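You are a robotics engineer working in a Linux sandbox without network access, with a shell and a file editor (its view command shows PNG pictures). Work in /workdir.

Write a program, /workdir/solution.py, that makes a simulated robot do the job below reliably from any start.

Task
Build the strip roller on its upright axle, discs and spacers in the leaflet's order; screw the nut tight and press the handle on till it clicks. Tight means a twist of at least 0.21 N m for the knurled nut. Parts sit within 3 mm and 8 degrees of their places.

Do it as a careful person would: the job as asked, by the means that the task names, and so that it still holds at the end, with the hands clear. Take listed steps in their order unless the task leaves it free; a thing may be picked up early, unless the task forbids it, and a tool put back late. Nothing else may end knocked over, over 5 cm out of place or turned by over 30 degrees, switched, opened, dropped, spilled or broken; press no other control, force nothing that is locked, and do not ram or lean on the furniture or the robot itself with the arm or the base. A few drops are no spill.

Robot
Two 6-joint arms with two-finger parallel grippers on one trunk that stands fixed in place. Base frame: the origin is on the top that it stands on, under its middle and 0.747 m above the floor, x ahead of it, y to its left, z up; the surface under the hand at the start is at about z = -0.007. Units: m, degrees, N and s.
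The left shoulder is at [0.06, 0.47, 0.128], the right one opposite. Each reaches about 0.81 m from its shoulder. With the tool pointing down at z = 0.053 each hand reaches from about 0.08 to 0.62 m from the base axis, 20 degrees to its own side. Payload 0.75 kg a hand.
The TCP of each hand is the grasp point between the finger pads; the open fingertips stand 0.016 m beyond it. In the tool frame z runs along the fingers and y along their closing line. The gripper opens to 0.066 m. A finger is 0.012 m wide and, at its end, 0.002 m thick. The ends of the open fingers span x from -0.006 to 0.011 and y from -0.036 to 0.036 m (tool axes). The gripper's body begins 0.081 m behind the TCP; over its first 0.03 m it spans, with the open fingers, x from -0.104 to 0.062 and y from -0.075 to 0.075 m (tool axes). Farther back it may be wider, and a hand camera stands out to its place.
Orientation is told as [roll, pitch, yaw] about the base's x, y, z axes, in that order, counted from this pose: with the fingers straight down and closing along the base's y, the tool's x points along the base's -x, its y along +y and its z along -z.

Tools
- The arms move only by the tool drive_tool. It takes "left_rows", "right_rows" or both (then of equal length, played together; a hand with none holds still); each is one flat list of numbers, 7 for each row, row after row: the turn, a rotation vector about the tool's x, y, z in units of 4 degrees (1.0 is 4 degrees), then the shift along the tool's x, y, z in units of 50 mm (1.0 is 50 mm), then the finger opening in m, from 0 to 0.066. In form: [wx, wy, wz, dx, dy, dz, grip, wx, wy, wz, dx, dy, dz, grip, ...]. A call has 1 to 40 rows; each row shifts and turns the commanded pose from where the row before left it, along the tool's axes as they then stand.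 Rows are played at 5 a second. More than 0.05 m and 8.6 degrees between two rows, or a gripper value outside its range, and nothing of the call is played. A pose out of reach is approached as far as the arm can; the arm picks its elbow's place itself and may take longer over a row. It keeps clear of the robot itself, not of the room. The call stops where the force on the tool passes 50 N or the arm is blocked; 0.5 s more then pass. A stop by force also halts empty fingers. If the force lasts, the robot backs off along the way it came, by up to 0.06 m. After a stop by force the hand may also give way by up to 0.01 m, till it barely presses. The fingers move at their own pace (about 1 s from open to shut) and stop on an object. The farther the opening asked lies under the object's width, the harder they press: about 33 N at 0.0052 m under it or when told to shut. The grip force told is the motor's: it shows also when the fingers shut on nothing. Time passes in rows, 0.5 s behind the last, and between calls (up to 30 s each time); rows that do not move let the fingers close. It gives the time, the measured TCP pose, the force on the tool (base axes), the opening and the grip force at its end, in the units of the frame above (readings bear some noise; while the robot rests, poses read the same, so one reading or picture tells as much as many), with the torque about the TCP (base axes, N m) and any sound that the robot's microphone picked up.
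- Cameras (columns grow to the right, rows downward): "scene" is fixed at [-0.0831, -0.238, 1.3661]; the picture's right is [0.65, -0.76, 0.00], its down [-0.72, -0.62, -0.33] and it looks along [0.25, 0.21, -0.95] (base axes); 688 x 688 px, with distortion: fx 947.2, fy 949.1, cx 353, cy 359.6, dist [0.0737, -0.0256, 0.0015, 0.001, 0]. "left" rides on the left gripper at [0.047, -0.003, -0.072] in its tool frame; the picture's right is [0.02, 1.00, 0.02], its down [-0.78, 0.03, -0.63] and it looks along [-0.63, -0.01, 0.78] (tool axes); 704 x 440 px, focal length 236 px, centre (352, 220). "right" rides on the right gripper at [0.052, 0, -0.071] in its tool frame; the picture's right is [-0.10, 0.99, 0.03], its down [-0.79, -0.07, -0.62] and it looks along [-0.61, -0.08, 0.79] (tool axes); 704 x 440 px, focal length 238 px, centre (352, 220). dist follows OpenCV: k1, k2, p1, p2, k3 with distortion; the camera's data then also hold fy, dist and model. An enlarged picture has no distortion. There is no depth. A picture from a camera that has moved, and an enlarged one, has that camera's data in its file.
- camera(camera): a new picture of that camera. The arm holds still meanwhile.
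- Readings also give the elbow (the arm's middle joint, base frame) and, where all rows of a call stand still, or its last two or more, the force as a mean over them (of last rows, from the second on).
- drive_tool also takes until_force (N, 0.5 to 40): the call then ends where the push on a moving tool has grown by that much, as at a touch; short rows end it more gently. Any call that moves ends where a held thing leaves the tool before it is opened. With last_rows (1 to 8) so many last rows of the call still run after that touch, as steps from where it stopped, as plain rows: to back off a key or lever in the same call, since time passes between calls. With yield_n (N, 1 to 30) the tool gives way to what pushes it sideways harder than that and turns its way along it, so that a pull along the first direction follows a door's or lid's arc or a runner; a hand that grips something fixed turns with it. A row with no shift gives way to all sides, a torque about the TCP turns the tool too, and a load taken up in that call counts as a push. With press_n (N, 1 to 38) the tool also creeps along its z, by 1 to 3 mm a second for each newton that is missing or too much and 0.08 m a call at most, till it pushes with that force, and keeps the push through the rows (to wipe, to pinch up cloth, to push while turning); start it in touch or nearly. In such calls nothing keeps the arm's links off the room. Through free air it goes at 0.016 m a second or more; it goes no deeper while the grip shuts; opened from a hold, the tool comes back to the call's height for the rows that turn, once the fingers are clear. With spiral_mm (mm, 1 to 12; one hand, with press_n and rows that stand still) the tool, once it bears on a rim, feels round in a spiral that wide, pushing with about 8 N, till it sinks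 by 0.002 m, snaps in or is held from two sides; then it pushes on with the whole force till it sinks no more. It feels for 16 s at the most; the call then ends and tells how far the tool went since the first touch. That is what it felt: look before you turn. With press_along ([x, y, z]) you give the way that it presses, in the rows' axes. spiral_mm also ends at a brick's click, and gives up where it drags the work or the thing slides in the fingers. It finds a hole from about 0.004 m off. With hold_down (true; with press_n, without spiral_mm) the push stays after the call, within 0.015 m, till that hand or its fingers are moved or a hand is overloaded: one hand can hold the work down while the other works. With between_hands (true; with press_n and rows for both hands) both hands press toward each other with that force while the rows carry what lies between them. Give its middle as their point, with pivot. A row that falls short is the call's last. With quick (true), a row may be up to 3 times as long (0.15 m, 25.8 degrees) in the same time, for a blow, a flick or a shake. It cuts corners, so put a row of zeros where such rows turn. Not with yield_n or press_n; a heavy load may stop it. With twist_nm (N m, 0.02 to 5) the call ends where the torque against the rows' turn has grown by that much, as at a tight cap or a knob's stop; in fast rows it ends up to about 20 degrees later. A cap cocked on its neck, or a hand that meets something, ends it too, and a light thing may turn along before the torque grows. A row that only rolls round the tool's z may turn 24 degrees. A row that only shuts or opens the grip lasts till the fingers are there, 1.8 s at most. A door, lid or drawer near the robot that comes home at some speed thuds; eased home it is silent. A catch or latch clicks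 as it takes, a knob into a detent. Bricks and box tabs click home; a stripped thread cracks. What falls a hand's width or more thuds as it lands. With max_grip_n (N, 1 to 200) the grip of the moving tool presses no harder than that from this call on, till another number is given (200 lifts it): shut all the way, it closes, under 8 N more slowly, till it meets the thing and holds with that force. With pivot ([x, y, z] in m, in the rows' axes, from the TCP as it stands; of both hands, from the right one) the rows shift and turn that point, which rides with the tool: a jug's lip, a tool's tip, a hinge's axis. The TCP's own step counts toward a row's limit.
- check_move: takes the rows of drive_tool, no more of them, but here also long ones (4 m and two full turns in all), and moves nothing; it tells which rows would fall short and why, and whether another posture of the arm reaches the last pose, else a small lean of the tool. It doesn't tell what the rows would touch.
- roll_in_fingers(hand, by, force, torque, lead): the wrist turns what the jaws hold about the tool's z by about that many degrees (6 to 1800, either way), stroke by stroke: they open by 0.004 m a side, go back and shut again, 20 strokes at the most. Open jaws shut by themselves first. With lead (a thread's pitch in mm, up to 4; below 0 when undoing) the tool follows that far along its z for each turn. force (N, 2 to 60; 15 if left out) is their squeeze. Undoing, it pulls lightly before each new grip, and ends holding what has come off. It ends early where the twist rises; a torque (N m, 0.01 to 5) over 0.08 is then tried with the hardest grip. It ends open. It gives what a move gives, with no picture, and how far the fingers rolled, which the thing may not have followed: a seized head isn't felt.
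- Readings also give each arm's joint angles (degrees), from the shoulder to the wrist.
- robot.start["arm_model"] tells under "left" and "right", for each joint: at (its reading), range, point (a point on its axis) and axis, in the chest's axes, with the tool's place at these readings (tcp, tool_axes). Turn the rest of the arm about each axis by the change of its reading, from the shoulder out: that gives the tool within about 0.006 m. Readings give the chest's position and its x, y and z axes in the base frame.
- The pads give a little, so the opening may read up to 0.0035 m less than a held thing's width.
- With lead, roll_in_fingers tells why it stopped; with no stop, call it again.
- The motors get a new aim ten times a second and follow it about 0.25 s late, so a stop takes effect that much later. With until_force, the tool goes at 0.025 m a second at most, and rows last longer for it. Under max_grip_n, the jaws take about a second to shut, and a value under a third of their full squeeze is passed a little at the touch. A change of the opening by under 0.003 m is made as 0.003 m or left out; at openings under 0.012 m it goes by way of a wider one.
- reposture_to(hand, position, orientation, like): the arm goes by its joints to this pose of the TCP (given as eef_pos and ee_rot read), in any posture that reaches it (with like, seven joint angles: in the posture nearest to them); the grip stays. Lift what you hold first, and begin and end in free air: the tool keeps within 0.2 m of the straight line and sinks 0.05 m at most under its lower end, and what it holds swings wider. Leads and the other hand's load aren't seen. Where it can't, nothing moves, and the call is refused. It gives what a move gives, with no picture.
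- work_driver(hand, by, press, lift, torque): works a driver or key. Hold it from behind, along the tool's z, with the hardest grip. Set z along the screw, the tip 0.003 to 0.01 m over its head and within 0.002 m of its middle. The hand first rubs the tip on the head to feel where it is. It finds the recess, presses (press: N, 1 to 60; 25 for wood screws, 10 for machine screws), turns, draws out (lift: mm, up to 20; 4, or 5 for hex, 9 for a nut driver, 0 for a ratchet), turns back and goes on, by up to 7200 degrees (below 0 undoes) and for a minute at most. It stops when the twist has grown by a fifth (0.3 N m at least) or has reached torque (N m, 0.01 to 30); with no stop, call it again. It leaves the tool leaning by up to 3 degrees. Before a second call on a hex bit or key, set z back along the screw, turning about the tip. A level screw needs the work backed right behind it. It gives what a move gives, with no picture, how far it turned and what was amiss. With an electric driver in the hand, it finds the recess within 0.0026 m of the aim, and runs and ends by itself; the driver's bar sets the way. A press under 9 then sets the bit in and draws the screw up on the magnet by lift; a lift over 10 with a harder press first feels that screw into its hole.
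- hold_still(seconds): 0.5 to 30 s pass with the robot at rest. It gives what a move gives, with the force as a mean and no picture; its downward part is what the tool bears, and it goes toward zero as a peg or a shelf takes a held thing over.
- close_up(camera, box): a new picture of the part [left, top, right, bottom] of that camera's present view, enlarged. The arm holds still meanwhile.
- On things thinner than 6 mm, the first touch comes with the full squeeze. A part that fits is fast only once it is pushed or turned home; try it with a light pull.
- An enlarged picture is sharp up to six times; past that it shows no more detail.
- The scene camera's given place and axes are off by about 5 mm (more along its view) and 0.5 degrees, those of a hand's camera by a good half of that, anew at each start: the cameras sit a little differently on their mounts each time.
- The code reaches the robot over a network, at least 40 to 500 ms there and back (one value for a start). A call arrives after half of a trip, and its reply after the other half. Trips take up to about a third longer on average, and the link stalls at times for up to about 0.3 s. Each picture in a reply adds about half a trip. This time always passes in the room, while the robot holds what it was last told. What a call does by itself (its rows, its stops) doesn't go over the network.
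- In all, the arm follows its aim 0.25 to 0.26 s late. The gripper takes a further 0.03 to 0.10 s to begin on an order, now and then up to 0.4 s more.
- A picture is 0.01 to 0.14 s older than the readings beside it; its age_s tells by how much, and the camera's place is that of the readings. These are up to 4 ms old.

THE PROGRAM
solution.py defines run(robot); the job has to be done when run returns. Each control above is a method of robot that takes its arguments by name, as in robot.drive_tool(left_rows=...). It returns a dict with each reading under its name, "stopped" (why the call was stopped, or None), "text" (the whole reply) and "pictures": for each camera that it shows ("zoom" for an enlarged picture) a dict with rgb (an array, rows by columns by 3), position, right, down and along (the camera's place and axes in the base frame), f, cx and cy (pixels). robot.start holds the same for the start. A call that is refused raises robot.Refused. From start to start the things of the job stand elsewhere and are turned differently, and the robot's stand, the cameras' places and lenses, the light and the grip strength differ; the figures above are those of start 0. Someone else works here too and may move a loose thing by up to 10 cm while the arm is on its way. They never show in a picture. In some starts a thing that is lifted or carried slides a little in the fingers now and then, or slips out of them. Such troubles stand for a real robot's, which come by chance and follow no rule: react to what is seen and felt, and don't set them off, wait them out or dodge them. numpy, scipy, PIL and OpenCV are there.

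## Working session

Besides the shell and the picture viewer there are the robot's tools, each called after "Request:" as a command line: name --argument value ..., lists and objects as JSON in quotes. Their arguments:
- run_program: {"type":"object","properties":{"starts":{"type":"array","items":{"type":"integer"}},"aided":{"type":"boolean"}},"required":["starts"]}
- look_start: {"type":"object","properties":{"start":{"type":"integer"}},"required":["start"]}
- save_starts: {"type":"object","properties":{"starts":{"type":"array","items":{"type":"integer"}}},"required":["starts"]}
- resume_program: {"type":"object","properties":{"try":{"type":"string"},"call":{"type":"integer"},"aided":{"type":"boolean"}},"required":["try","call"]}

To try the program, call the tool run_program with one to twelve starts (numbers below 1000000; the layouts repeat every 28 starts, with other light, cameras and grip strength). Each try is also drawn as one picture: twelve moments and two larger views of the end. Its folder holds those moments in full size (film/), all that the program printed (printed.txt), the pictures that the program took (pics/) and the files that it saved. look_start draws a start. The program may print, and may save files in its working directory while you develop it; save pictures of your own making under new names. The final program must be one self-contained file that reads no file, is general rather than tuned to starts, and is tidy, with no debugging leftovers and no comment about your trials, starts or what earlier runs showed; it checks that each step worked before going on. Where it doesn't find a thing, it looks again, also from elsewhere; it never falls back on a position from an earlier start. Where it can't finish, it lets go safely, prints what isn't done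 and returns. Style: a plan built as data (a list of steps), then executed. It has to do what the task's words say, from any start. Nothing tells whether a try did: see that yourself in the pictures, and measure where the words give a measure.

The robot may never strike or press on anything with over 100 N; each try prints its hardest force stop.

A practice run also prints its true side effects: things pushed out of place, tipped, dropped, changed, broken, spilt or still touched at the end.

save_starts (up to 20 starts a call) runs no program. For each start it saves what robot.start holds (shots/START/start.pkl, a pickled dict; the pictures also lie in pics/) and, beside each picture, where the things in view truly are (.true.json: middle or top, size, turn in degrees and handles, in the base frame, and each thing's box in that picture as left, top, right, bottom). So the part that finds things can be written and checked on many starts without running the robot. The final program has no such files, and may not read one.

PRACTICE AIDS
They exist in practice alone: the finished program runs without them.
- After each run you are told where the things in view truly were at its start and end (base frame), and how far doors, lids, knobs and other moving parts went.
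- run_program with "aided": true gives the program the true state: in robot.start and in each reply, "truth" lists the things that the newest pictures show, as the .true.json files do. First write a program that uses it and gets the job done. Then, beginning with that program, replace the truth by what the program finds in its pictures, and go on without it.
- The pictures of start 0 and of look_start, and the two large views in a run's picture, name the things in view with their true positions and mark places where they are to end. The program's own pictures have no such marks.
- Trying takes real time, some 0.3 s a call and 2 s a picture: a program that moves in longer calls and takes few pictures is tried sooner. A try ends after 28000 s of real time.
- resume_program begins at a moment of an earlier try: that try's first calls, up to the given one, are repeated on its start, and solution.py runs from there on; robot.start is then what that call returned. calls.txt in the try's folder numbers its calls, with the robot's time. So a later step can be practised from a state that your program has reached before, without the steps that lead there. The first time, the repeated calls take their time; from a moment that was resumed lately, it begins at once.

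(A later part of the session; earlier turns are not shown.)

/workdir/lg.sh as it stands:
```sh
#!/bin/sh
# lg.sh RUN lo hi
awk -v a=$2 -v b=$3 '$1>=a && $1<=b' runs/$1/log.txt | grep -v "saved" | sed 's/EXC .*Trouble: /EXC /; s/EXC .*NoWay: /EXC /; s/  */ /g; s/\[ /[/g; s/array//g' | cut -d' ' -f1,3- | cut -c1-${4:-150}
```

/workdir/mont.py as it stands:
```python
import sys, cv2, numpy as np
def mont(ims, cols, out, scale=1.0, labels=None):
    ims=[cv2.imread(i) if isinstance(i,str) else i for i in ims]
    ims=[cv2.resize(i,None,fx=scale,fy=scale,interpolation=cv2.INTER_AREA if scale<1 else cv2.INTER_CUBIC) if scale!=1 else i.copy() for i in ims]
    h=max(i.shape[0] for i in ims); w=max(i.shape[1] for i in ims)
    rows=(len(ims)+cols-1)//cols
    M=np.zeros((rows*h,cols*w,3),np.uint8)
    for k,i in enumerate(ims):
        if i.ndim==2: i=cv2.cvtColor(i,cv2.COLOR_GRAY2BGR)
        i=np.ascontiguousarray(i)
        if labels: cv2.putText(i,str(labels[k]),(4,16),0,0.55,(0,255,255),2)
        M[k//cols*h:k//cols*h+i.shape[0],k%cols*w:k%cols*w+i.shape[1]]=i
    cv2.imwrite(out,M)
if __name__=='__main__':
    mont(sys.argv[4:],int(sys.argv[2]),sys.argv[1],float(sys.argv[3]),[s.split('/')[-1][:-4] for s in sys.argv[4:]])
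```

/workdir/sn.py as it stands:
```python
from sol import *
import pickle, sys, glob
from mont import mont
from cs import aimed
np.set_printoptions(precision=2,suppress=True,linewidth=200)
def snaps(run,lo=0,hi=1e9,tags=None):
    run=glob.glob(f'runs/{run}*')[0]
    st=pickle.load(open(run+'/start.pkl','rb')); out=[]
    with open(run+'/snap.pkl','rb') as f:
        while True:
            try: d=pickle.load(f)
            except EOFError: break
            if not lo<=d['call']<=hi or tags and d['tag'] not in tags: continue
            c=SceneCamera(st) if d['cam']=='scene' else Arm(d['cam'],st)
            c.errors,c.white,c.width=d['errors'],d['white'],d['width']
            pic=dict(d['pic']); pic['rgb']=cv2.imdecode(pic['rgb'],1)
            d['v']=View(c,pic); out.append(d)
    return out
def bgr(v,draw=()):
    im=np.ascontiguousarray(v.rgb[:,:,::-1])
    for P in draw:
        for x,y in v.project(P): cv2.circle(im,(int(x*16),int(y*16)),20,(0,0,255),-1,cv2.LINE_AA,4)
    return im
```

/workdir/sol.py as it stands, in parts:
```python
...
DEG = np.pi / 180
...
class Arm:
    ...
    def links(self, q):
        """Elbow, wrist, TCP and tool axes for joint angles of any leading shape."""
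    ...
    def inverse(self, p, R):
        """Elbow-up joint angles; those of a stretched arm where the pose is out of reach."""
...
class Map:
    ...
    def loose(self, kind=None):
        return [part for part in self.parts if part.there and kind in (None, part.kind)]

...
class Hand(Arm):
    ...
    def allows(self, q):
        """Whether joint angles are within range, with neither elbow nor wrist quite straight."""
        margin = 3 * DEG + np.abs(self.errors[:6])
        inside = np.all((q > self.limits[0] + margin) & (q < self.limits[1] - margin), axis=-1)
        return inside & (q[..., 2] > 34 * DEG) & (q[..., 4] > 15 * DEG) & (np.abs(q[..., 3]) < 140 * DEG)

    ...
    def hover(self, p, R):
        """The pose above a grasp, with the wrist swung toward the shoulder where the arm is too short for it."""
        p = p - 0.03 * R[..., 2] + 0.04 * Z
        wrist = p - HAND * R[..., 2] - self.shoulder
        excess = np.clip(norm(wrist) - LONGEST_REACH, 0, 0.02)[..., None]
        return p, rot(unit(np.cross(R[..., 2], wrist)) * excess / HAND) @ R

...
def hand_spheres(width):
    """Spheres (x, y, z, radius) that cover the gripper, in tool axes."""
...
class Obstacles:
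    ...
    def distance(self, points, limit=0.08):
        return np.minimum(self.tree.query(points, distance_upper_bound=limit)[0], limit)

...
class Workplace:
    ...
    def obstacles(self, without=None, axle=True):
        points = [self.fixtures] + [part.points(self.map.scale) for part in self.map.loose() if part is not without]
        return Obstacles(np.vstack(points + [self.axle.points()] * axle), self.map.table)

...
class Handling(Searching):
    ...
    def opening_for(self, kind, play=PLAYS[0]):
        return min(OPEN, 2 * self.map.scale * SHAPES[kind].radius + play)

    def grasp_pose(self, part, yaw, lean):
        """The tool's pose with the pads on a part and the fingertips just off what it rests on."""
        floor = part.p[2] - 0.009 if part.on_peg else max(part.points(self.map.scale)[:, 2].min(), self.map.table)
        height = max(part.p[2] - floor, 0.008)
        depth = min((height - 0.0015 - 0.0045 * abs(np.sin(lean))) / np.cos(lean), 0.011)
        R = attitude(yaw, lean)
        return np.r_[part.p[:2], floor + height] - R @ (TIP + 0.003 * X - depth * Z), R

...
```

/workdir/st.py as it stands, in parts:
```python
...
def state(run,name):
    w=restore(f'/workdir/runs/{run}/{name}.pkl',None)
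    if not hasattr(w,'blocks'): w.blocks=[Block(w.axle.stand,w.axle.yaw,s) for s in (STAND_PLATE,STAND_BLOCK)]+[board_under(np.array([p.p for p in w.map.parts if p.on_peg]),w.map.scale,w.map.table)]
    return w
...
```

```bash
cd /workdir && sed -n '135,$p' src/p7*.py
```

```text
        return Part(kind, p, R, on_peg)


# ----------------------------------------------------------------------------- picking and placing

LEANS = np.arange(-35, 46, 5) * DEG
BEST_LEAN = 35 * DEG
ALL_ROUND = np.arange(0, 360, 10) * DEG
QUARTERS = np.arange(0, 360, 90) * DEG
PLAYS = (0.018, 0.010)  # how much wider than a part the fingers open, as a rule and where room is short
LEAST_MERIT = 0.002
HOPELESS = -0.03
CLEAR_FIT = 0.92


@dataclass
class Load:
    """A part's pose in the axes of the tool that holds it."""
    kind: str
    scale: float
    p: np.ndarray
    R: np.ndarray

    def points(self):
        return self.scale * SHAPES[self.kind].surface @ self.R.T + self.p

    def tool_pose(self, p, R):
        """Where the tool stands when the part has this pose."""
        return p - R @ self.R.T @ self.p, R @ self.R.T

    def part_pose(self, p, R):
        """Where the part is when the tool has this pose."""
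        return p + R @ self.p, R @ self.R


@dataclass
class Grasp:
    hand: Hand
    part: Part
    yaw: float
    lean: float
    opening: float
    merit: float


def strain(q):
    """A small cost, comparable with metres of clearance, for stretched or twisted postures."""
    stretch = np.maximum(60 * DEG - q[..., 2], 0) + np.maximum(35 * DEG - q[..., 4], 0)
    return 0.012 * stretch + 0.001 * q[..., 3] ** 2 + 0.0002 * q[..., 5] ** 2


def merit_of(hand, q, obstacles, width):
    """The worst of the room less the strain along the first axis of an array of joint angles."""
    return np.min(np.minimum(obstacles.clearance(hand, q, fine=True, width=width), 0.02) - strain(q), axis=0)


def grasp_headings(part):
    """The headings from which a part can be taken, in groups that give the same hold on it."""
    if abs(part.R[2, 2]) < 0.99:
        return bearing_of(part.R[:, 2]) + QUARTERS[::2, None]
    return [bearing_of(part.R[:, 0]) + QUARTERS if SHAPES[part.kind].square else ALL_ROUND]


class Handling(Searching):
    """Picks parts up, keeps track of them in the hand, and sets them down."""

    def __init__(self, robot):
        super().__init__(robot)
        self.tried = []
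        self.lost = []

    def opening_for(self, kind, play=PLAYS[0]):
        return min(OPEN, 2 * self.map.scale * SHAPES[kind].radius + play)

    def grasp_pose(self, part, yaw, lean):
        """The tool's pose with the pads on a part and the fingertips just off what it rests on."""
        floor = part.p[2] - 0.009 if part.on_peg else max(part.points(self.map.scale)[:, 2].min(), self.map.table)
        height = max(part.p[2] - floor, 0.008)
        depth = min((height - 0.0015 - 0.0045 * abs(np.sin(lean))) / np.cos(lean), 0.011)
        R = attitude(yaw, lean)
        return np.r_[part.p[:2], floor + height] - R @ (TIP + 0.003 * X - depth * Z), R

    def load_of(self, part, p, R):
        """A part's pose in a tool at this pose. Of a ring, the face toward the wrist counts as its top."""
        axes = R.T @ part.R
        flip = axes[2, 2] > 0 and not SHAPES[part.kind].square
        return Load(part.kind, self.map.scale, R.T @ (part.p - p) * [1, 0, 1], axes @ FLIP if flip else axes)

    def best_turn(self, hand, load, target, obstacles):
        """Of the axes that a held part may have at its target, the easiest for the arm, and their merit."""
        places, turns = target
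        merits = merit_of(hand, hand.inverse(*load.tool_pose(places[:, None], turns)), obstacles,
                          self.opening_for(load.kind))
        return turns[merits.argmax()], merits.max()

    def best_grasp(self, parts, target):
        """The way to take one of the parts that leaves the most room, both there and at its target.

        Parts near the axle come first, as the growing stack leaves less and less room for them.
        """
        best = Grasp(None, None, 0.0, 0.0, OPEN, -0.5)
        for play, part in itertools.product(PLAYS, sorted(parts, key=lambda part: norm(part.p - self.axle.stand))):
            if best.merit > (7 if part.on_peg else 3) * LEAST_MERIT:
                break
            obstacles, opening = self.obstacles(without=part), self.opening_for(part.kind, play)
            for lean, hand, yaws in itertools.product(LEANS[::-1], self.hands, grasp_headings(part)):
                cost = 0.01 * abs(lean - BEST_LEAN) * part.upright + 0.001 * (hand is not self.active)
                cost += (PLAYS[0] - play) / 2
                p, R = self.grasp_pose(part, yaws, lean)
                approach = np.linspace(hand.inverse(p, R), hand.inverse(*hand.hover(p, R)), 3)
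                merits = merit_of(hand, approach, obstacles, opening) - cost
                for old in self.tried:
                    merits -= 0.003 * (norm(old.part.p - part.p) < 0.01) * (np.abs(wrap(yaws - old.yaw)) < 0.5)
                k = merits.argmax()
                if merits[k] > best.merit:
                    there = self.best_turn(hand, self.load_of(part, p[k], R[k]), target, obstacles)[1] - cost
                    if there > best.merit:
                        best = Grasp(hand, part, yaws[k], lean, opening, min(merits[k], there))
        return best

    def check_place(self, hand, part):
        """Looks at a loose part, updates its place, and gives the picture."""
        shape, scale = SHAPES[part.kind], self.map.scale
        view = hand.look(around(part.p, np.hypot(shape.radius, shape.height / 2) + 0.014))
        freedom = np.diag([0.003, 0.003, 0.0002]), [] if part.upright and not shape.square else [0.1 * Z]
        fits = [fit_closely([view], part.kind, scale, [(part.p, part.R)], *freedom)]
        if fits[0][2] < CLEAR_FIT:
            places = part.p + box_points([-0.012, -0.012, 0], [0.012, 0.012, 0], 0.0015)
            poses = seek_part([view], part.kind, scale, places, about(2, [-0.15, 0, 0.15]) @ part.R)
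            fits.append(fit_closely([view], part.kind, scale, poses, *freedom))
        p, R, support = best_of(fits)
        snap('place', view, kind=part.kind, p=p, R=R, scale=scale); say('  place', (p - part.p) * 1e3, support)  #DBG
        if support < 0.55:
            part.there = False
            self.lost.append((part.kind, part.p))
            raise Trouble(f"the {part.kind} is no longer where it was")
        part.p, part.R = p, R
        return view

    def descend(self, hand, p, R, pause=0.012):
        """From hovering, brings the tool down to a pose, with a pause to aim at the given height over it."""
        hand.move(p + (pause + 0.002) * Z, R)
        hand.settle(p + pause * Z, R, [0.002, 0.002, 0.005])
        hand.move(p + 0.003 * Z, R)
        hand.settle(p, R, [0.0012, 0.0012, 0.0008])

    def pick(self, grasp):
        hand, part = grasp.hand, grasp.part
        say('pick', part.kind, part.p * 1e3, hand.name, grasp.yaw / DEG, grasp.lean / DEG, round(grasp.opening * 1e3), grasp.merit * 1e3)  #DBG
        self.tried.append(grasp)
        hand.opening = grasp.opening
        self.travel(hand, hand.inverse(*hand.hover(*self.grasp_pose(part, grasp.yaw, grasp.lean))))
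        self.check_place(hand, part)
        p, R = self.grasp_pose(part, grasp.yaw, grasp.lean)
        self.descend(hand, p, R, max(np.ptp(part.points(self.map.scale)[:, 2]), 0.012))
        self.check_place(hand, part)
        say('  at', (hand.pose[0] - p) * 1e3, hand.force)  #DBG
        if norm(self.grasp_pose(part, grasp.yaw, grasp.lean)[0] - hand.pose[0]) > 0.004:
            raise Trouble(f"the fingers did not get around the {part.kind}")
        load = self.load_of(part, *hand.pose)
        hand.grip(0.0)
        hand.load, part.there = load, False
        hand.move(p + 0.025 * Z, R, speed=0.15)
        hand.move(*hand.hover(p, R))
        self.check_load(hand)

    def feel_load(self, hand):
        """Whether the fingers still hold their part; if not, it is noted as lost."""
        load = hand.load
        if load and (hand.opening > 0 or hand.width < load.scale * SHAPES[load.kind].radius):
            self.lost.append((load.kind, hand.pose[0]))
            hand.load = None
        return hand.load is not None

    def check_load(self, hand):
        """Looks at the part in the hand, and updates its pose there."""
        load = hand.load
        if not self.feel_load(hand):
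            raise Trouble(f"the {load.kind} is not in the hand")
        tcp, axes = hand.pose
        view = hand.look((load.points() + 0.008 * unit(load.points() - load.p)) @ axes.T + tcp)
        tcp, axes = hand.pose
        p, R = load.part_pose(tcp, axes)
        freedom = (axes * [0.002, 0.0005, 0.002]).T, [0.2 * axes[:, 1], 0.03 * np.cross(axes[:, 1], R[:, 2])]
        fits = [fit_closely([view], load.kind, load.scale, [(p, R)], *freedom)]
        if fits[0][2] < CLEAR_FIT:
            places = p + box_points([-0.012, 0, -0.012], [0.012, 0, 0.012], 0.002) @ axes.T
            turns = rot(np.outer(np.arange(-40, 41, 8) * DEG, axes[:, 1])) @ R
            poses = seek_part([view], load.kind, load.scale, places, [R])
            poses += seek_part([view], load.kind, load.scale, places, turns, 3)
            fits.append(fit_closely([view], load.kind, load.scale, poses, *freedom))
        before = p, R  #DBG
        p, R, support = max(fits, key=lambda fit: fit[2] - 0.3 * norm(rotvec(fit[1] @ R.T)) - 10 * norm(fit[0] - p))
        snap('load', view, kind=load.kind, p=p, R=R, scale=load.scale)  #DBG
        say('  load', (p - before[0]) @ axes * 1e3, rotvec(R @ before[1].T) @ axes / DEG, support, hand.width * 1e3)  #DBG
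        if support > 0.5:
            load.p, load.R = axes.T @ (p - tcp), axes.T @ R

    def free_spots(self, kind):
        """Poses in which a part can rest on the table with room around it, those between the arms first."""
        spots = box_points([0.16, -0.25, self.map.table], [0.46, 0.3, self.map.table], 0.02)
        room = self.obstacles().distance(spots + 0.01 * Z)
        scores = 3 * room - np.max([norm(spots - hand.shoulder) for hand in self.hands], axis=0)
        for _ in range(6):
            spot = spots[np.argmax(np.where(room > 0.05, scores, -np.inf))]
            scores[norm(spots - spot) < 0.07] = -np.inf
            if SHAPES[kind].square:
                for yaw in ALL_ROUND[::3]:
                    yield Part(kind, spot + self.map.scale * SHAPES[kind].radius * Z, lying(yaw))
            else:
                yield Part(kind, spot + self.half_height(kind) * Z)

    @staticmethod
    def table_target(part):
        yaws = QUARTERS if SHAPES[part.kind].square else ALL_ROUND
        return part.p + np.outer([0, 0.05], Z), part.R @ about(2, yaws)

    def set_down(self, hand, spots):
        """Sets the held part down in the first of the poses that the hand can reach."""
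        obstacles = self.obstacles()
        for part in spots:
            turn, merit = self.best_turn(hand, hand.load, self.table_target(part), obstacles)
            if merit > 0:
                break
        else:
            raise Trouble(f"there is no room to set the {hand.load.kind} down")
        say('set down', part.kind, part.p * 1e3, merit * 1e3)  #DBG
        self.travel(hand, hand.inverse(*hand.load.tool_pose(part.p + 0.05 * Z, turn)))
        self.check_load(hand)
        self.descend(hand, *hand.load.tool_pose(part.p + 0.001 * Z, turn))
        hand.grip(self.opening_for(part.kind))
        hand.load = None
        self.map.parts.append(part)
        hand.move(*hand.hover(*hand.pose))

    def empty_hands(self):
        hand = self.active
        if hand and self.feel_load(hand):
            self.set_down(hand, self.free_spots(hand.load.kind))

    def find_lost(self):
        while self.lost:
            self.search(*self.lost.pop())
```

```bash
cd /workdir && cat src/p6*.py && sed -n '1,112p' src/p8*.py
```

```text
# ----------------------------------------------------------------------------- getting to know the table

PARK = (-5 * DEG, 0.27, 0.35, 0.0)
SWEEPS = [[(bearing * DEG, 0.28, 0.35, -2 * DEG) for bearing in range(-10, 96, 15)],
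          [(bearing * DEG, 0.31, 0.38, 22 * DEG) for bearing in range(88, -12, -14)]]
TWISTED = [(30 * DEG, 0.30, 0.35, -5 * DEG, -50 * DEG, -25 * DEG), (70 * DEG, 0.30, 0.35, 0.0, 70 * DEG, 25 * DEG)]
FAR_ROUND, CLOSE_BY = (0.03, 0.02, 0.01), (0.01,)  # the room that a hand tries to keep on its way


class Workplace:
    """The two hands, what they know of the table, and how they get about and look at things."""

    def __init__(self, robot):
        self.robot = robot
        self.scene = SceneCamera(robot.start)
        self.hands = [Hand(robot, name) for name in ("left", "right")]
        self.map = Map([self.scene] + self.hands)
        self.rng = np.random.default_rng(0)
        self.fixtures = self.axle = self.leaflet = self.active = None
        self.views, self.overview, self.blocks = [], [], []

    def obstacles(self, without=None, axle=True):
        points = [self.fixtures] + [part.points(self.map.scale) for part in self.map.loose() if part is not without]
        return Obstacles(np.vstack(points + [self.axle.points()] * axle), self.map.table)

    def travel(self, hand, goal, rooms=FAR_ROUND):
        """Takes a hand to given joint angles, after parking the other one."""
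        if self.active not in (None, hand):
            self.park()
        self.active = hand
        hand.follow(self.obstacles().route(hand, goal, rooms), speed=0.7 if hand.load else 1.0)

    def park(self):
        if self.active is not None:
            self.travel(self.active, self.active.posture(*PARK))
            self.active = None

    def scene_views(self):
        size = np.array(self.robot.start["pictures"]["scene"]["rgb"].shape[1::-1])
        corners = [np.array([i, j]) * 0.31 for i in range(3) for j in range(3)]
        boxes = [np.r_[size * corner, size * (corner + 0.38)].astype(int).tolist() for corner in corners]
        return [View(self.scene, self.robot.close_up(camera="scene", box=box)["pictures"]["zoom"]) for box in boxes]

    def survey(self):
        """Looks the table over from above everything on it, and maps what is there."""
        def visit(hand, postures, look=True):
            for posture in postures:
                hand.follow(np.linspace(hand.q, hand.posture(*posture), 40))
                yield hand.look() if look else None

        for hand in self.hands:
            list(visit(hand, [(-hand.side * hand.q[0], *PARK[1:]), PARK], look=False))
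        self.overview = self.scene_views()
        own, sweeps = {self.scene: self.overview}, []
        for hand in self.hands:
            sweeps += [list(visit(hand, postures)) for postures in SWEEPS]
            own[hand] = sweeps[-2] + sweeps[-1] + list(visit(hand, TWISTED + [PARK]))
        for carrier, views in own.items():
            carrier.white = white_of(views)
            self.views += views
        self.calibrate(own)
        self.find_fixtures(sweeps)
        for hand in self.hands:
            self.calibrate_closely(hand)
        for view in self.views:
            view.update()
        self.find_fixtures(sweeps)

    def calibrate(self, own):
        for view in own[self.scene]:
            self.map.discover(view)
        self.map.adjust()
        for hand in self.hands:
            shift, support = camera_shift(hand, own[hand])
            if support > 0.5:
                hand.prior[-3:], hand.errors[-3:], hand.spread[-3:] = shift, shift, 0.0004
            for doubt, least in ((5 * DEG, 4), (1.5 * DEG, 3)):
                for view in own[hand]:
                    self.map.lock_on(view.update(), doubt, least)
                self.map.adjust()
            self.map.scale_doubt = 0.04
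            for view in own[hand]:
                self.map.discover(view.update())
            self.map.adjust()
        self.map.sort_out()
        for view in self.views:
            self.map.resight(view.update())
        self.map.adjust()
        for view in self.views:
            view.update()

    def calibrate_closely(self, hand):
        """Looks at the parts from near by, in postures that differ as much as they can."""
        parts = [part for part in self.map.loose() if norm(part.p - hand.shoulder) < 0.68]
        used = [hand.q]

        def novelty(sight, q):
            return np.where(sight[:, 2] < -0.55, norm((q[:, None] - used) * [1, 1, 1, 1, 1, 0.5]).min(axis=1), -np.inf)

        for k, part in enumerate(self.rng.permutation(parts * 3)):
            if len(used) <= 12 and self.go_to_see([hand], part.p, (0.22, 0.16)[k % 2], novelty, 0.05):
                view = hand.look()
                for reach in (0.004, 0.008) if len(used) < 6 else (0.003,):
                    self.map.resight(view, reach)
                if len(used) % 2 == 0:
                    self.map.resight(hand.look(around(part.p, 0.04)))
                    self.map.adjust()
                used.append(hand.q)
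        say('calibrated', hand.name, len(used), np.percentile(norm(self.map.misses[:, :3]), [50, 90, 99]), round(self.map.scale, 3), self.map.table * 1e3)  #DBG

    def find_fixtures(self, sweeps):
        """Finds the stand, the handle and the leaflet, and notes all that is to stay where it is."""
        table, scale = self.map.table, self.map.scale
        stands = find_rectangles(*warm_map(self.views, table + STAND_PLATE[2]), *STAND_PLATE[:2],
                                 np.arange(-90, 90, 1.5) * DEG, 1)
        if not stands or stands[0][2] < 0.4:
            raise Trouble("the axle's stand is not to be seen")
        self.axle = Axle(np.r_[stands[0][0][:2], table], stands[0][1], scale)
        pegs = np.array([part.p for part in self.map.parts if part.on_peg])
        board = board_under(pegs, scale, table)
        self.blocks = [Block(self.axle.stand, self.axle.yaw, size) for size in (STAND_PLATE, STAND_BLOCK)] + [board]
        stand = np.vstack([block.points() for block in self.blocks[:2]])
        self.map.parts = [part for part in self.map.parts if part.kind != "handle"]
        self.map.parts += [Part("handle", p, R) for p, R in find_handles(self.views, scale, table)[:1]]
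        cloud = point_cloud(sweeps)
        self.leaflet = find_leaflet(cloud, self.axle.stand, table)
        foreign = (cloud[:, 2] > table - 0.008) & (cloud[:, 2] < 0.3)
        foreign &= cKDTree(stand[:, :2]).query(cloud[:, :2])[0] > 0.012
        for part in self.map.parts:
            shadow = (cloud[:, 2] < table + 0.006) & (not part.on_peg)
            foreign &= cKDTree(part.points(scale)).query(cloud)[0] > np.where(shadow, 0.04, 0.016)
        cloud = without_strays(cloud[foreign])
        columns = [np.c_[cloud[:, :2], np.maximum(cloud[:, 2] - drop, table)] for drop in np.arange(0, 0.3, 0.01)]
        page = self.leaflet.at(*box_points([-0.01, 0], [1.01, PAGE_HEIGHT], 0.02).T)
        posts = [p + circle(0.005, z, 5) for p in pegs for z in (-0.005, 0.004, 0.012)]
        self.fixtures = np.vstack([np.unique(np.round(np.vstack(columns) / 0.005), axis=0) * 0.005,
                                   page, stand, board.points(0.5, 0.5, 0.004), *posts, self.body_points()])

    def body_points(self):
        """Points on the robot's trunk, which leans backward, and on the arms' bases."""
        points = [circle(0.06 if z < 0.07 else 0.04, z, 24) - 0.15 * z * X for z in np.arange(0, 0.6, 0.015)]
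        for hand in self.hands:
            base = [box_points([-0.2, -0.103, 0.005], [0.105, 0.103, 0.005], 0.008)]
            base += [circle(0.08 if z < 0.07 else 0.1, z) for z in np.arange(0.03, 0.18, 0.015)]
            points.append(np.vstack(base) + hand.shoulder * [1, 1, 0])
        return np.vstack(points)

    def go_to_see(self, hands, target, distance, merit, size=0.03):
        """Takes a hand to where its camera sees the target best, from the distance or farther; gives it, or None.

        merit rates lines of sight and joint angles; nothing may block the line beyond size from the target.
        """
        obstacles, choices = self.obstacles(), []
        for hand in hands:
            yaw, lean, tilt, far = self.rng.uniform([-2.8, -0.6, -0.5, 0], [2.8, 1.1, 0.5, 1.9], (1200, 4)).T
            far = np.maximum(far, 1)
            R = about(2, yaw + bearing_of(target - hand.shoulder)) @ about(0, tilt) @ attitude(0.0, lean)
            camera = hand.true_mount()[0]
            sight = R @ unit(TIP + 0.015 * X - camera)
            q = hand.inverse(target - distance * far[:, None] * sight - R @ camera, R)
            line = target - sight[:, None] * np.linspace(size, distance * far, 16).T[..., None]
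            good = (obstacles.clearance(hand, q, width=OPEN) > 0.025) & (obstacles.distance(line).min(axis=1) > 0.008)
            scores = np.where(good, merit(sight, q) + 0.1 * (hand is self.active) - 2 * far, -np.inf)
            choices += [(scores[k], hand, q[k]) for k in np.argsort(-scores)[:3] if np.isfinite(scores[k])]
        for _, hand, q in sorted(choices, key=lambda choice: -choice[0]):
            hand.opening = hand.opening if hand.load else OPEN
            with contextlib.suppress(NoWay):
                self.travel(hand, q)
                return hand
            say('no way', hand.name, hand.q / DEG, q / DEG, hand.errors[:6] / DEG, obstacles.gaps(hand, np.array([hand.q, q])) * 1e3)  #DBG
        return None

    def read_leaflet(self):
        """The spacers in the leaflet's order."""
        facing = np.cross(self.leaflet.up, self.leaflet.right)
        for icon in SPACER_ICONS:
            spacers = read_spacers(self.leaflet, self.views)
            if all(spacers.count(kind) == KIT.get(kind) for kind in spacers):
                save(self, "s0")  #DBG
                self.views = []
                return spacers
            hand = self.go_to_see(self.hands, self.leaflet.at(*icon), 0.25, lambda sight, _: sight @ facing)
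            self.views += [hand.look()] if hand else []
        raise Trouble("the leaflet cannot be read")


# ----------------------------------------------------------------------------- the job

THREAD_PITCH = 0.0012
STROKE_STEP = 4 * DEG
RUNNING_GRIP = 16
SNUG_TWIST = 0.13
LEAST_TWIST, AMPLE_TWIST, MOST_TWIST = 0.23, 0.32, 0.38
PRESS_FORCES = (8, 14, 20, 25, 30, 34, 38, 41)
SLACK = {"nut": 0.025, "handle": 0.018}  # how far over their seats these may stand before they are fastened


class Assembly(Handling):
    """The steps of the job. Each raises Trouble unless it has worked, and can then be tried again."""

    def __init__(self, robot):
        super().__init__(robot)
        self.misses = 0

    # Fetching a part

    def axle_target(self, kind):
        """The places that a part has to reach at the axle, and the axes that it may have there."""
        axle = self.axle
        lowest = max(-0.045, axle.levels[-1] + 0.01 - axle.length)
        places = axle.tip + self.half_height(kind) * Z + np.vstack([circle(0.02, 0.025, 4), lowest * Z])
        return places, axle.axes @ about(2, QUARTERS if SHAPES[kind].square else ALL_ROUND)

    def find_bore(self, part):
        """Whether the handle's ends show which has the bore; its axes are turned to have that as their lower end."""
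        for end in (-1, 1, -1, 1):
            out = end * part.R[:, 2]
            hand = self.go_to_see(self.hands, part.p + self.half_height(part.kind) * out, 0.14,
                                  lambda sight, _: np.where(sight @ out < -0.45, -sight @ (out + Z), -np.inf))
            if hand:
                view = self.check_place(hand, part)
                face = part.p + end * self.half_height(part.kind) * part.R[:, 2]
                darkness = bore_darkness(view, self.map.scale, face, part.R)
                say('bore', end, darkness)  #DBG
                if not 0.1 < darkness < 0.25:
                    part.R = part.R if (darkness > 0.1) == (end < 0) else part.R @ FLIP
                    return True
        return False

    def fetch(self, kind):
        """Gives a hand that holds a part of this kind so that it can put it on the axle."""
        target, hand = self.axle_target(kind), self.active
        if hand and hand.load:
            self.check_load(hand)
            if self.best_turn(hand, hand.load, target, self.obstacles())[1] > 0 and self.misses % 4 < 3:
                return hand
            self.misses += 1
            self.set_down(hand, self.free_spots(kind))
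        if not self.map.loose(kind):
            self.search(kind)
        if kind == "handle" and not self.find_bore(self.map.loose(kind)[0]):
            self.move_aside(self.map.loose(kind), HOPELESS)
            raise Trouble("the handle's bore was not to be seen")
        grasp = self.best_grasp(self.map.loose(kind), target)
        if grasp.merit < 3 * LEAST_MERIT:
            self.move_aside(self.map.loose(kind), max(grasp.merit + LEAST_MERIT, HOPELESS))
            grasp = self.best_grasp(self.map.loose(kind), target)
        if grasp.merit < HOPELESS:
            raise Trouble(f"no hand can take a {kind} to the axle")
        self.pick(grasp)
        return grasp.hand

    def move_aside(self, parts, least):
        """Moves one of some like parts to where it is easier to take to the axle, if that gains more than least."""
        kind, best = parts[0].kind, None
        for spot in self.free_spots(kind):
            onward = self.best_grasp([spot], self.axle_target(kind)).merit
            if onward > least:
                grasp = self.best_grasp(parts, self.table_target(spot))
                merit = min(onward, grasp.merit + 0.1 * onward)
                if merit > least:
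                    best, least = (grasp, spot), merit
            if least > 5 * LEAST_MERIT:
                break
        if best:
            self.pick(best[0])
            self.set_down(best[0].hand, itertools.chain([best[1]], self.free_spots(kind)))

    def hemmed_in(self, part):
        """Whether a part will be hard to take once the axle is full."""
        target = self.table_target(next(self.free_spots(part.kind)))
        stack, self.axle.stack = self.axle.stack, ["disc"] * int(SHAFT_LENGTH / SHAPES["disc"].height)
        merit = self.best_grasp([part], target).merit
        self.axle.stack = stack
        return merit < LEAST_MERIT

    def make_room_around(self, _axle):
        """Moves the parts away that the growing stack would shut in."""
        self.empty_hands()
        self.find_lost()
        for part in sorted(self.map.loose(), key=lambda part: -norm(part.p - self.axle.stand)):
            if not part.on_peg and norm(part.p - self.axle.stand) < 0.12 and self.hemmed_in(part):
                self.move_aside([part], HOPELESS)

    # Putting it on the axle

    def on_axle(self, hand, height, turn):
        """The tool's pose with its part on the axle's line, the part's lower face that far over the tip."""
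        up = self.axle.up
        middle = self.axle.tip + np.multiply.outer(height + self.half_height(hand.load.kind), up)
        return hand.load.tool_pose(middle, swing(turn[:, 2], up) @ turn)

    def viewpoint(self, hand, p, R, side):
        """Joint angles to one side of a pose over the axle, at which the camera sees the axle's thread."""
        level = np.array([side * R[:, 1], np.cross(R[:, 1], Z), Z])
        offsets = box_points([0.01, -0.06, -0.06], [0.06, 0.04, 0.02], 0.01)
```

```bash
cd /workdir && cat t44.py; cat st.py; cat show.py; ls runs/023_start92 runs/023_start92/film; ls runs/023_start92/pics | tail -40; sed -n '158,175p' runs/023_start92/calls.txt | cut -c1-200
```

```text
"""t44.py RUN:state:kind ... merits per lean + top view"""
from st import *
np.set_printoptions(precision=0)
def top(w):
    im=np.full((520,620,3),255,np.uint8)
    def px(p): return int(310-(p[1]-.05)*700),int(500-p[0]*700)
    P=w.obstacles().tree.data; P=P[np.argsort(P[:,2])]
    for p in P: cv2.circle(im,px(p),1,[int(c) for c in cv2.applyColorMap(np.uint8([[np.clip(p[2]/.3*255,0,255)]]),cv2.COLORMAP_JET)[0,0]],-1)
    for part in w.map.loose():
        cv2.putText(im,part.kind[:4],px(part.p),0,.4,(0,0,0))
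        if part.kind=='handle': cv2.arrowedLine(im,px(part.p),px(part.p+.06*part.R[:,2]),(0,0,255))
    return im
if __name__=='__main__':
  ims=[]
  for a in sys.argv[1:]:
    run,s,kind=a.split(':'); w=state(run,s); ims.append(top(w))
    print(a,w.axle.tip*1e3,len(w.axle.stack))
    for part in w.map.loose(kind):
        O=w.obstacles(without=part); print(part.p*1e3,part.R[:,2]*100)
        for hand,yaws in itertools.product(w.hands,grasp_headings(part)):
            A=[];B=[]
            for lean in LEANS:
                p,R=w.grasp_pose(part,yaws,lean)
                m=merit_of(hand, np.linspace(hand.inverse(p,R),hand.inverse(*hand.hover(p,R)),3), O, w.opening_for(kind)); k=m.argmax()
                A.append(m.max()*1e3); B.append(w.best_turn(hand,w.load_of(part,p[k],R[k]),w.axle_target(kind),O)[1]*1e3)
            f=lambda A:' '.join('  .' if a<-99 else '%3d'%a for a in A)
            print(' ',hand.name[0],f(A),'\n   ',f(B))
  mont(ims,2,'v/a.png',1,sys.argv[1:])
"""load saved job states offline: from st import *; w=state('018_start32','s0')"""
import os,sys,pickle,time,types,glob,numpy as np
os.chdir('/workdir/dry')
m=types.ModuleType('drymod'); sys.modules['drymod']=m; G=m.__dict__
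exec(compile(''.join(open(f).read() for f in sorted(glob.glob('/workdir/src/p*.py'))+['/workdir/dbg.py']),'solution.py','exec'),G); globals().update({k:v for k,v in G.items() if not k.startswith('__')})
os.chdir('/workdir')
G['snap']=lambda *a,**k:None; G['save']=lambda *a:None; G['moved']=lambda *a:None; G['LOG']=sys.stdout
from mont import mont
def state(run,name):
    w=restore(f'/workdir/runs/{run}/{name}.pkl',None)
    if not hasattr(w,'blocks'): w.blocks=[Block(w.axle.stand,w.axle.yaw,s) for s in (STAND_PLATE,STAND_BLOCK)]+[board_under(np.array([p.p for p in w.map.parts if p.on_peg]),w.map.scale,w.map.table)]
    return w
def bgr(v,draw=()):
    im=np.ascontiguousarray(v.rgb[:,:,::-1])
    for P in draw:
        for x,y in np.clip(v.project(P),-9,2000): cv2.circle(im,(int(x*16),int(y*16)),12,(0,0,255),-1,cv2.LINE_AA,4)
    return im
def snaps(run,lo=0,hi=1e9,tags=None):
    st=pickle.load(open(f'runs/{run}/start.pkl','rb'))
    with open(f'runs/{run}/snap.pkl','rb') as f:
        while True:
            try: d=pickle.load(f)
            except EOFError: break
            if not lo<=d['call']<=hi or tags and d['tag'] not in tags: continue
            c=SceneCamera(st) if d['cam']=='scene' else Arm(d['cam'],st)
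            c.errors,c.white,c.width=d['errors'],d['white'],d['width']
            pic=dict(d['pic']); pic['rgb']=cv2.imdecode(pic['rgb'],1)
            d['v']=View(c,pic); yield d
"""show.py RUN:lo:hi[:tag,tag] ...  -> v/a.png"""
from sn import *
P=[]
for a in sys.argv[1:]:
    run,lo,hi,*tags=a.split(':')
    P+=[d for d in snaps(run,int(lo),int(hi)) if (d['tag'] in tags[0] if tags else d['tag']!='scene')]
P=P[:25]
def dr(d):
    if 'kind' in d and 'R' in d: return [outline(d['v'],d['scale']*SHAPES[d['kind']].hull@d['R'].T+d['p'],60)[0]]
    if 'tip' in d: return [np.linspace(d['foot'],d['tip'],60)]
    return []
n=len(P)
mont([bgr(d['v'],dr(d)) for d in P],2 if n<5 else 3 if n<10 else 4 if n<17 else 5,'v/a.png',0.7 if n<5 else 0.55 if n<10 else 0.45 if n<17 else 0.4,['%d %s %s'%(d['call'],d['tag'],d.get('kind','')) for d in P])
runs/023_start92:
calls.txt
exc.pkl
film
film.png
log.txt
moves.pkl
pics
printed.txt
s0.pkl
snap.pkl
solution.py
start.pkl
t21.pkl

runs/023_start92/film:
00_0s.png
01_26s.png
02_47s.png
03_71s.png
04_93s.png
05_122s.png
06_208s.png
07_265s.png
08_343s.png
09_460s.png
10_580s.png
11_691s.png
178_right.json
178_right.png
181_right.json
181_right.png
182_zoom.json
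182_zoom.png
185_right.json
185_right.png
188_right.json
188_right.png
189_zoom.json
189_zoom.png
191_right.json
191_right.png
193_right.json
193_right.png
194_zoom.json
194_zoom.png
197_zoom.json
197_zoom.png
215_zoom.json
215_zoom.png
227_zoom.json
227_zoom.png
233_zoom.json
233_zoom.png
251_zoom.json
251_zoom.png
260_zoom.json
260_zoom.png
266_zoom.json
266_zoom.png
278_zoom.json
278_zoom.png
287_zoom.json
287_zoom.png
305_zoom.json
305_zoom.png
316_zoom.json
316_zoom.png
158 402.3 s camera
159 403.1 s close_up
160 436.3 s drive_tool
161 436.8 s close_up
162 439.4 s drive_tool
163 441.0 s drive_tool
164 442.5 s drive_tool
165 444.0 s drive_tool
166 445.6 s drive_tool
167 447.2 s drive_tool
168 448.7 s drive_tool
169 450.2 s drive_tool
170 451.8 s drive_tool
171 453.4 s drive_tool
172 455.5 s drive_tool
173 456.6 s drive_tool
174 457.9 s drive_tool
175 460.1 s drive_tool
```

```bash
cd /workdir && export OMP_NUM_THREADS=1 OPENBLAS_NUM_THREADS=1 && python3 t44.py 023_start92:s0:collar 023_start92:s0:nut && cp v/a.png v/b.png && python3 show.py 023_start92:160:280:place
```

```text
023_start92:s0:collar [382. -42. 259.] 0
[288. -43.  -2.] [  0.   0. 100.]
  l  19  19  19  19  19  18  17  15  18  19  19  19  19  19  19  18  18 
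      .   .   .   .   .   .   .   .   .   .   .   .   .   .   .  15  18
  r  19  19  19  19  19  19  19  19  18  19  19  19  19  19  18  18  18 
     18  17  14   .   .   .   .   .   .   .   .   .  15  18  19  19  19
[444. -23.  -2.] [  0.   0. 100.]
  l -14 -21 -27 -34 -38 -58   .   .   .   . -38 -39 -27 -21 -14 -14 -13 
      .   .   .   .   .   .   .   .   .   .   .   .   .   .   .  15  18
  r -11 -13 -20 -25 -33 -35 -38 -39 -34 -31 -33 -25 -20 -13 -11 -11 -12 
     18  17  14   .   .   .   .   .   .   .   .   .  15  18  19  19  19
023_start92:s0:nut [382. -42. 259.] 0
[452.  33.  -0.] [  0.   0. 100.]
  l   3   6   6   9  11  14  14  14  15  14  11   9  11   9   7   5   0 
      .   .   .   .   .   .   .   .   .   .   .   .   .   .   .  15  18
  r -24 -24 -15 -18 -35   .   .   .   .   . -90 -20 -13 -18 -24 -23 -20 
     18  17  14   .   .   .   .   .   .   .   .   .  15  18  19  19  19
```

View /workdir/v/b.png

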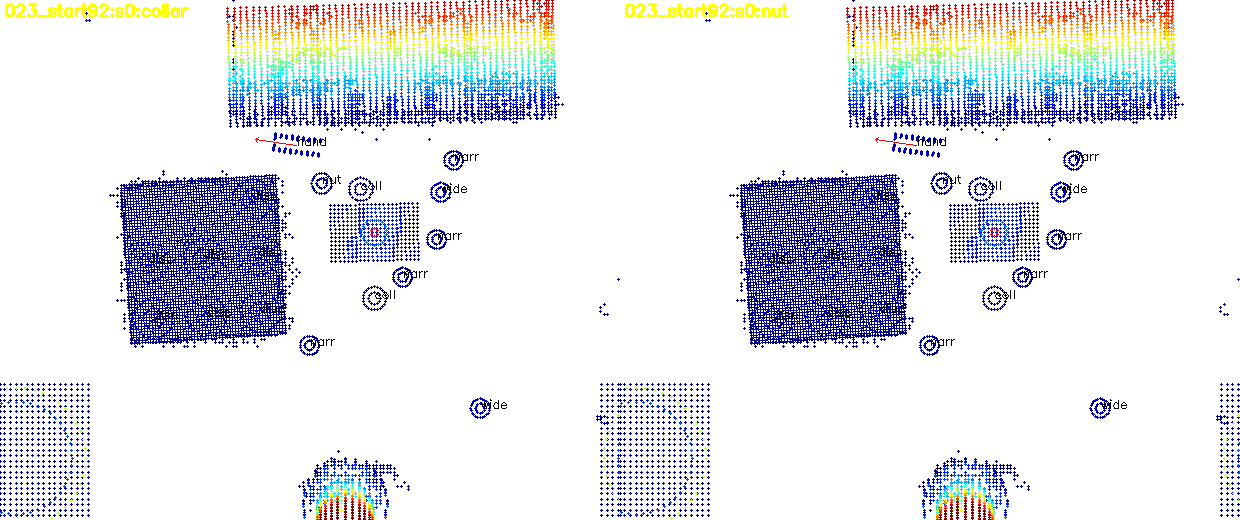

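View /workdir/v/a.png

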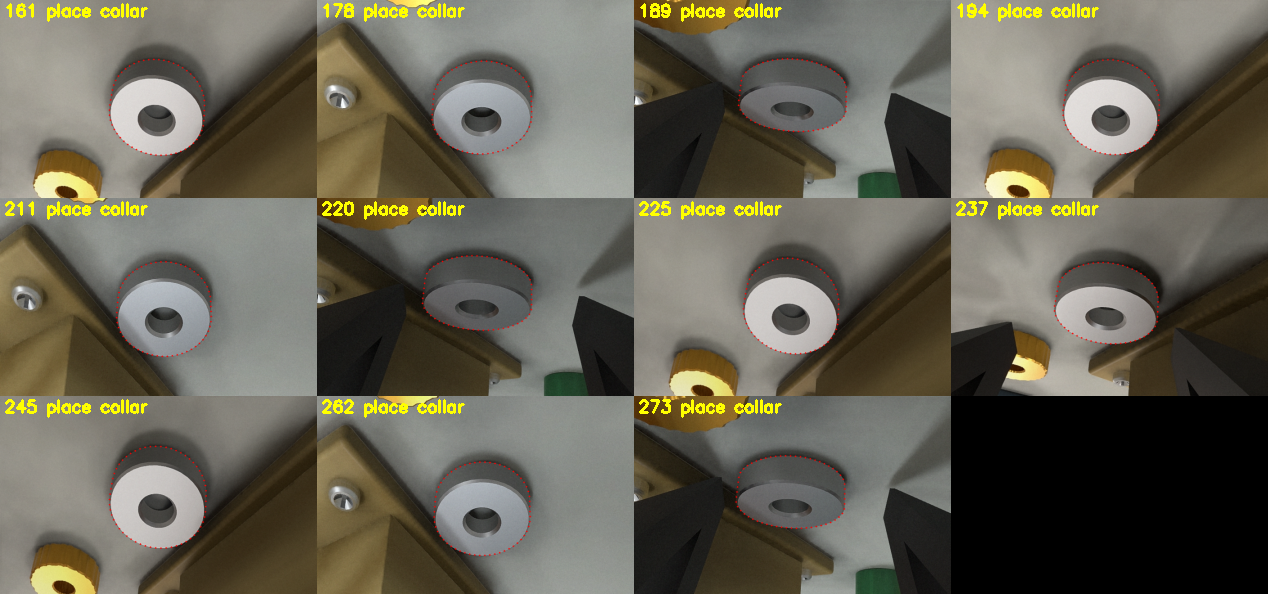

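```bash
cd /workdir && export OMP_NUM_THREADS=1 OPENBLAS_NUM_THREADS=1 && for r in runs/0{18,19,20,21,22,23}_*; do awk -v r=$r '$3=="pick" && $NF<1 {print r, $0}' $r/log.txt 2>/dev/null | sed 's/  */ /g' | head -3; done; grep -n "STAND_PLATE\b.*=\|^HAND\|^TIP\|FINGER_WEDGE =" src/*.py; grep -n -A12 "^SHAPES" src/p2*.py; grep -n -A8 "^def attitude" src/p1*.py; grep -n -A28 "^class Block" src/p4*.py; ./lg.sh 023_start94 150 215
```

```text
runs/019_start62 807 1656s pick handle [ 408.5 -223.4 8.5] right 33.73 -35.0 -9.18
runs/019_start63 723 1412s pick handle [ 346.6 -222. 4.8] right 61.0 15.0 -3.01
runs/019_start66 572 1088s pick collar [425.4 75.5 -0.7] left 220.0 30.0 -7.15
runs/021_start72 176 383s pick wide spacer [282.1 111. 10.6] left 190.0 -10.0 45 -2.56
runs/021_start77 791 1493s pick handle [ 310.6 -137. 3.5] right 30.92 15.0 33 -3.71
runs/022_start73 957 1897s pick handle [493.4 198.2 8.1] left 262.41 5.0 34 -5.38
runs/022_start83 765 1490s pick disc [431.8 146. 6.1] left 187.5 25.0 66 -9.03
runs/022_start83 776 1514s pick disc [431.5 146.2 5.2] left 7.5 35.0 66 -8.5
runs/023_start92 159 402s pick collar [444. -22.7 -1.6] right 130.0 35.0 51 -11.62
runs/023_start92 175 460s pick collar [443.6 -22.3 -2. ] left 240.0 35.0 51 -14.38
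runs/023_start92 191 497s pick collar [443.9 -22.4 -1.6] right 130.0 35.0 51 -16.48
src/p1_kinematics.py:110:HAND = 0.19975
src/p1_kinematics.py:112:TIP = np.array([0.0, 0.0, 0.016])
src/p2_vision.py:60:FINGER_WEDGE = np.array([[-0.003, -0.001, 0.017], [0.009, -0.001, 0.017], [-0.003, 0.004, 0.017],
src/p4_room.py:107:STAND_PLATE = np.array([0.080, 0.124, 0.008])
46:SHAPES = {
47-    "disc": Shape(0.0272, 0.005, 0.0062, 0.0063, "plain", (0.018, 0.0014), ripple=0.0006, teeth=24),
48-    "narrow spacer": Shape(0.013, 0.012, 0.0058, 0.0065, "orange"),
49-    "wide spacer": Shape(0.013, 0.024, 0.0058, 0.0065, "green"),
50-    "collar": Shape(0.016, 0.008, 0.0058, 0.0065, "plain"),
51-    "nut": Shape(0.0138, 0.011, 0.0045, 0.0049, "yellow", ripple=0.0001),
52-    "handle": Shape(0.012, 0.0627, 0.005, 0.0055, "brown", (0.0018, 0.0018), ripple=0.0002, square=True),
53-}
54-TOOTH = 0.0011
55-PEG_SEAT = 0.018
56-
57-# ----------------------------------------------------------------------------- pictures
58-
75:def attitude(yaw, lean):
76-    """Tool axes with a level closing line and the fingers leaning toward the heading yaw."""
77-    return about(2, yaw) @ about(1, -np.asarray(lean)) @ DOWN
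78-
79-
80-def heading(angle):
81-    return np.stack([np.cos(angle), np.sin(angle), np.zeros(np.shape(angle))], axis=-1)
82-
83-
113:class Block:
114-    """A box that stands on the table."""
115-    foot: np.ndarray
116-    yaw: float
117-    size: np.ndarray
118-
119-    def points(self, low=0.0, high=1.0, step=0.006):
120-        """Points that fill it between two shares of its height."""
121-        points = box_points(self.size * [-0.5, -0.5, low], self.size * [0.5, 0.5, high], step)
122-        return points @ about(2, self.yaw).T + self.foot
123-
124-    def height_at(self, points, margin):
125-        offsets = np.abs((points - self.foot) @ about(2, self.yaw))
126-        return self.size[2] * np.all(offsets[..., :2] < self.size[:2] / 2 + margin, axis=-1)
127-
128-
129-def board_under(pegs, scale, table):
130-    """The board on which the discs' pegs stand in square rows."""
131-    if not len(pegs):
132-        raise Trouble("the discs are not to be seen")
133-    steps = (pegs[:, None] - pegs) @ [1, 1j, 0]
134-    yaw = np.angle(np.sum(steps[np.abs(steps) < 0.09] ** 4)) / 4
135-    rows = (pegs @ about(2, yaw))[:, :2]
136-    foot = about(2, yaw) @ np.r_[(rows.min(axis=0) + rows.max(axis=0)) / 2, table]
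137-    return Block(foot, yaw, np.r_[np.ptp(rows, axis=0) + 2 * scale * BOARD_MARGIN, BOARD_HEIGHT])
138-
139-
140-@dataclass
141-class Leaflet:
156 calibrated right 13 [0.5 1.1 3.2] 1.06 -2.21
156 pick collar [423.7 78.6 2.1] left 160.0 10.0 52 3.72
159 place [-0.4 0. -1. ] 0.8
171 place [0.1 -1. 0.7] 0.93
171 at [3.9 1.4 0.4] [10.2 1.6 2. ]
171 EXC the fingers did not get around the collar
173 pick collar [423.4 77.7 1.7] left 350.0 5.0 52 1.77
176 place [-0. 0.8 -0.3] 0.68
187 place [0.2 -0.3 -0. ] 0.64
187 at [1.4 0.1 1.5] [6.2 -2.9 9.9]
191 load [-0.6 -0.4 -0.3] [-0.1 0.6 0. ] 0.85 32.7
191 set down collar [160. 5.4 2.1] 20.0
193 load [0. 0. 0.] [-0.2 0.1 0. ] 0.91 32.7
198 pick collar [160. 5.4 2.1] left 240.0 35.0 52 18.71
200 place [1. 0.4 -0. ] 0.9
204 place [-0.3 0.1 -0. ] 0.95
204 at [0.7 0.1 -0.4] [0.1 -1.4 3.5]
208 load [-0.2 -0.3 0.1] [-0. 0.1 0. ] 0.94 32.5
214 axle True 4 [2.8 0.2 0. ] [358.8 50.2 271.3] [-0.1 0.2]
```

```bash
cd /workdir && cat > t60.py <<'E'
from st import *
w=state('023_start92','s0')
part=[p for p in w.map.loose('collar') if p.p[0]>.4][0]
O=w.obstacles(without=part)
def parts(hand,q,width):
    S=hand_spheres(width); e,wr,p,R=hand.links(q)
    C=p[:,None]+S[:,:3]@np.swapaxes(R,1,2)
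    g=O.distance(C)-S[:,3]
    return g[:,S[:,3]<.012].min(), g[:,S[:,3]>=.012].min()
for hand in w.hands:
  for play in (.018,.010):
    print(hand.name,play)
    for yaw in range(0,360,10):
        row=[]
        for lean in (-35,-20,-10,0,10,20,35,45,55):
            p,R=w.grasp_pose(part,np.array([yaw*DEG]),lean*DEG)
            q=np.linspace(hand.inverse(p,R),hand.inverse(*hand.hover(p,R)),3)[:,0]
            if not hand.allows(q).all(): row.append(None); continue
            row.append(np.array(parts(hand,q,w.opening_for('collar',play)))*1e3)
        if any(r is not None and r.min()>-5 for r in row):
            print('%3d'%yaw,' '.join('    .   ' if r is None else '%3d/%3d '%tuple(r) for r in row))
E
OMP_NUM_THREADS=1 python3 t60.py
```

```text
left 0.018
 60  -2/  3      .        .        .        .        .        .        .        .   
240     .        .        .        .        .        .     -2/  7   -2/ -2   -2/-10 
250     .        .        .        .        .        .     -5/  1   -5/  7   -4/  1 
left 0.01
 60  -2/  3      .        .        .        .        .        .        .        .   
 70  -4/  1   -7/ -8      .        .        .        .        .        .        .   
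240     .        .        .        .        .        .     -2/  6   -2/ -2   -2/-10 
250     .        .        .        .        .        .     -4/  1   -4/  6   -4/  1 
260     .        .        .        .        .     -9/-12   -9/ -4   -6/  1   -4/ -2 
right 0.018
120     .        .        .        .    -10/-11   -8/-12   -5/ -9   -4/ -7   -2/ -3 
130     .        .        .        .     -7/-10   -4/ -7   -2/ -1   -2/  2   -2/ -4 
170  -4/-19    1/-20    5/-11    5/ -1      .        .        .        .        .   
220  -8/-20   -9/-19   -6/-13   -1/ -3      .        .        .        .        .   
310  -2/ -2   -4/ -7   -7/-10      .        .        .        .        .        .   
right 0.01
120     .        .        .        .     -7/-11   -5/ -9   -2/ -6   -2/ -4   -2/ -1 
130     .        .        .        .     -3/ -8   -1/ -4   -1/  1   -1/  5   -2/ -4 
170  -4/-22    2/-20    6/-11    8/ -1      .        .        .        .        .   
220  -8/-20   -8/-19   -5/-13   -1/ -4      .        .        .        .        .   
310  -1/ -2   -1/ -4   -3/ -8      .        .        .        .        .        .   
```

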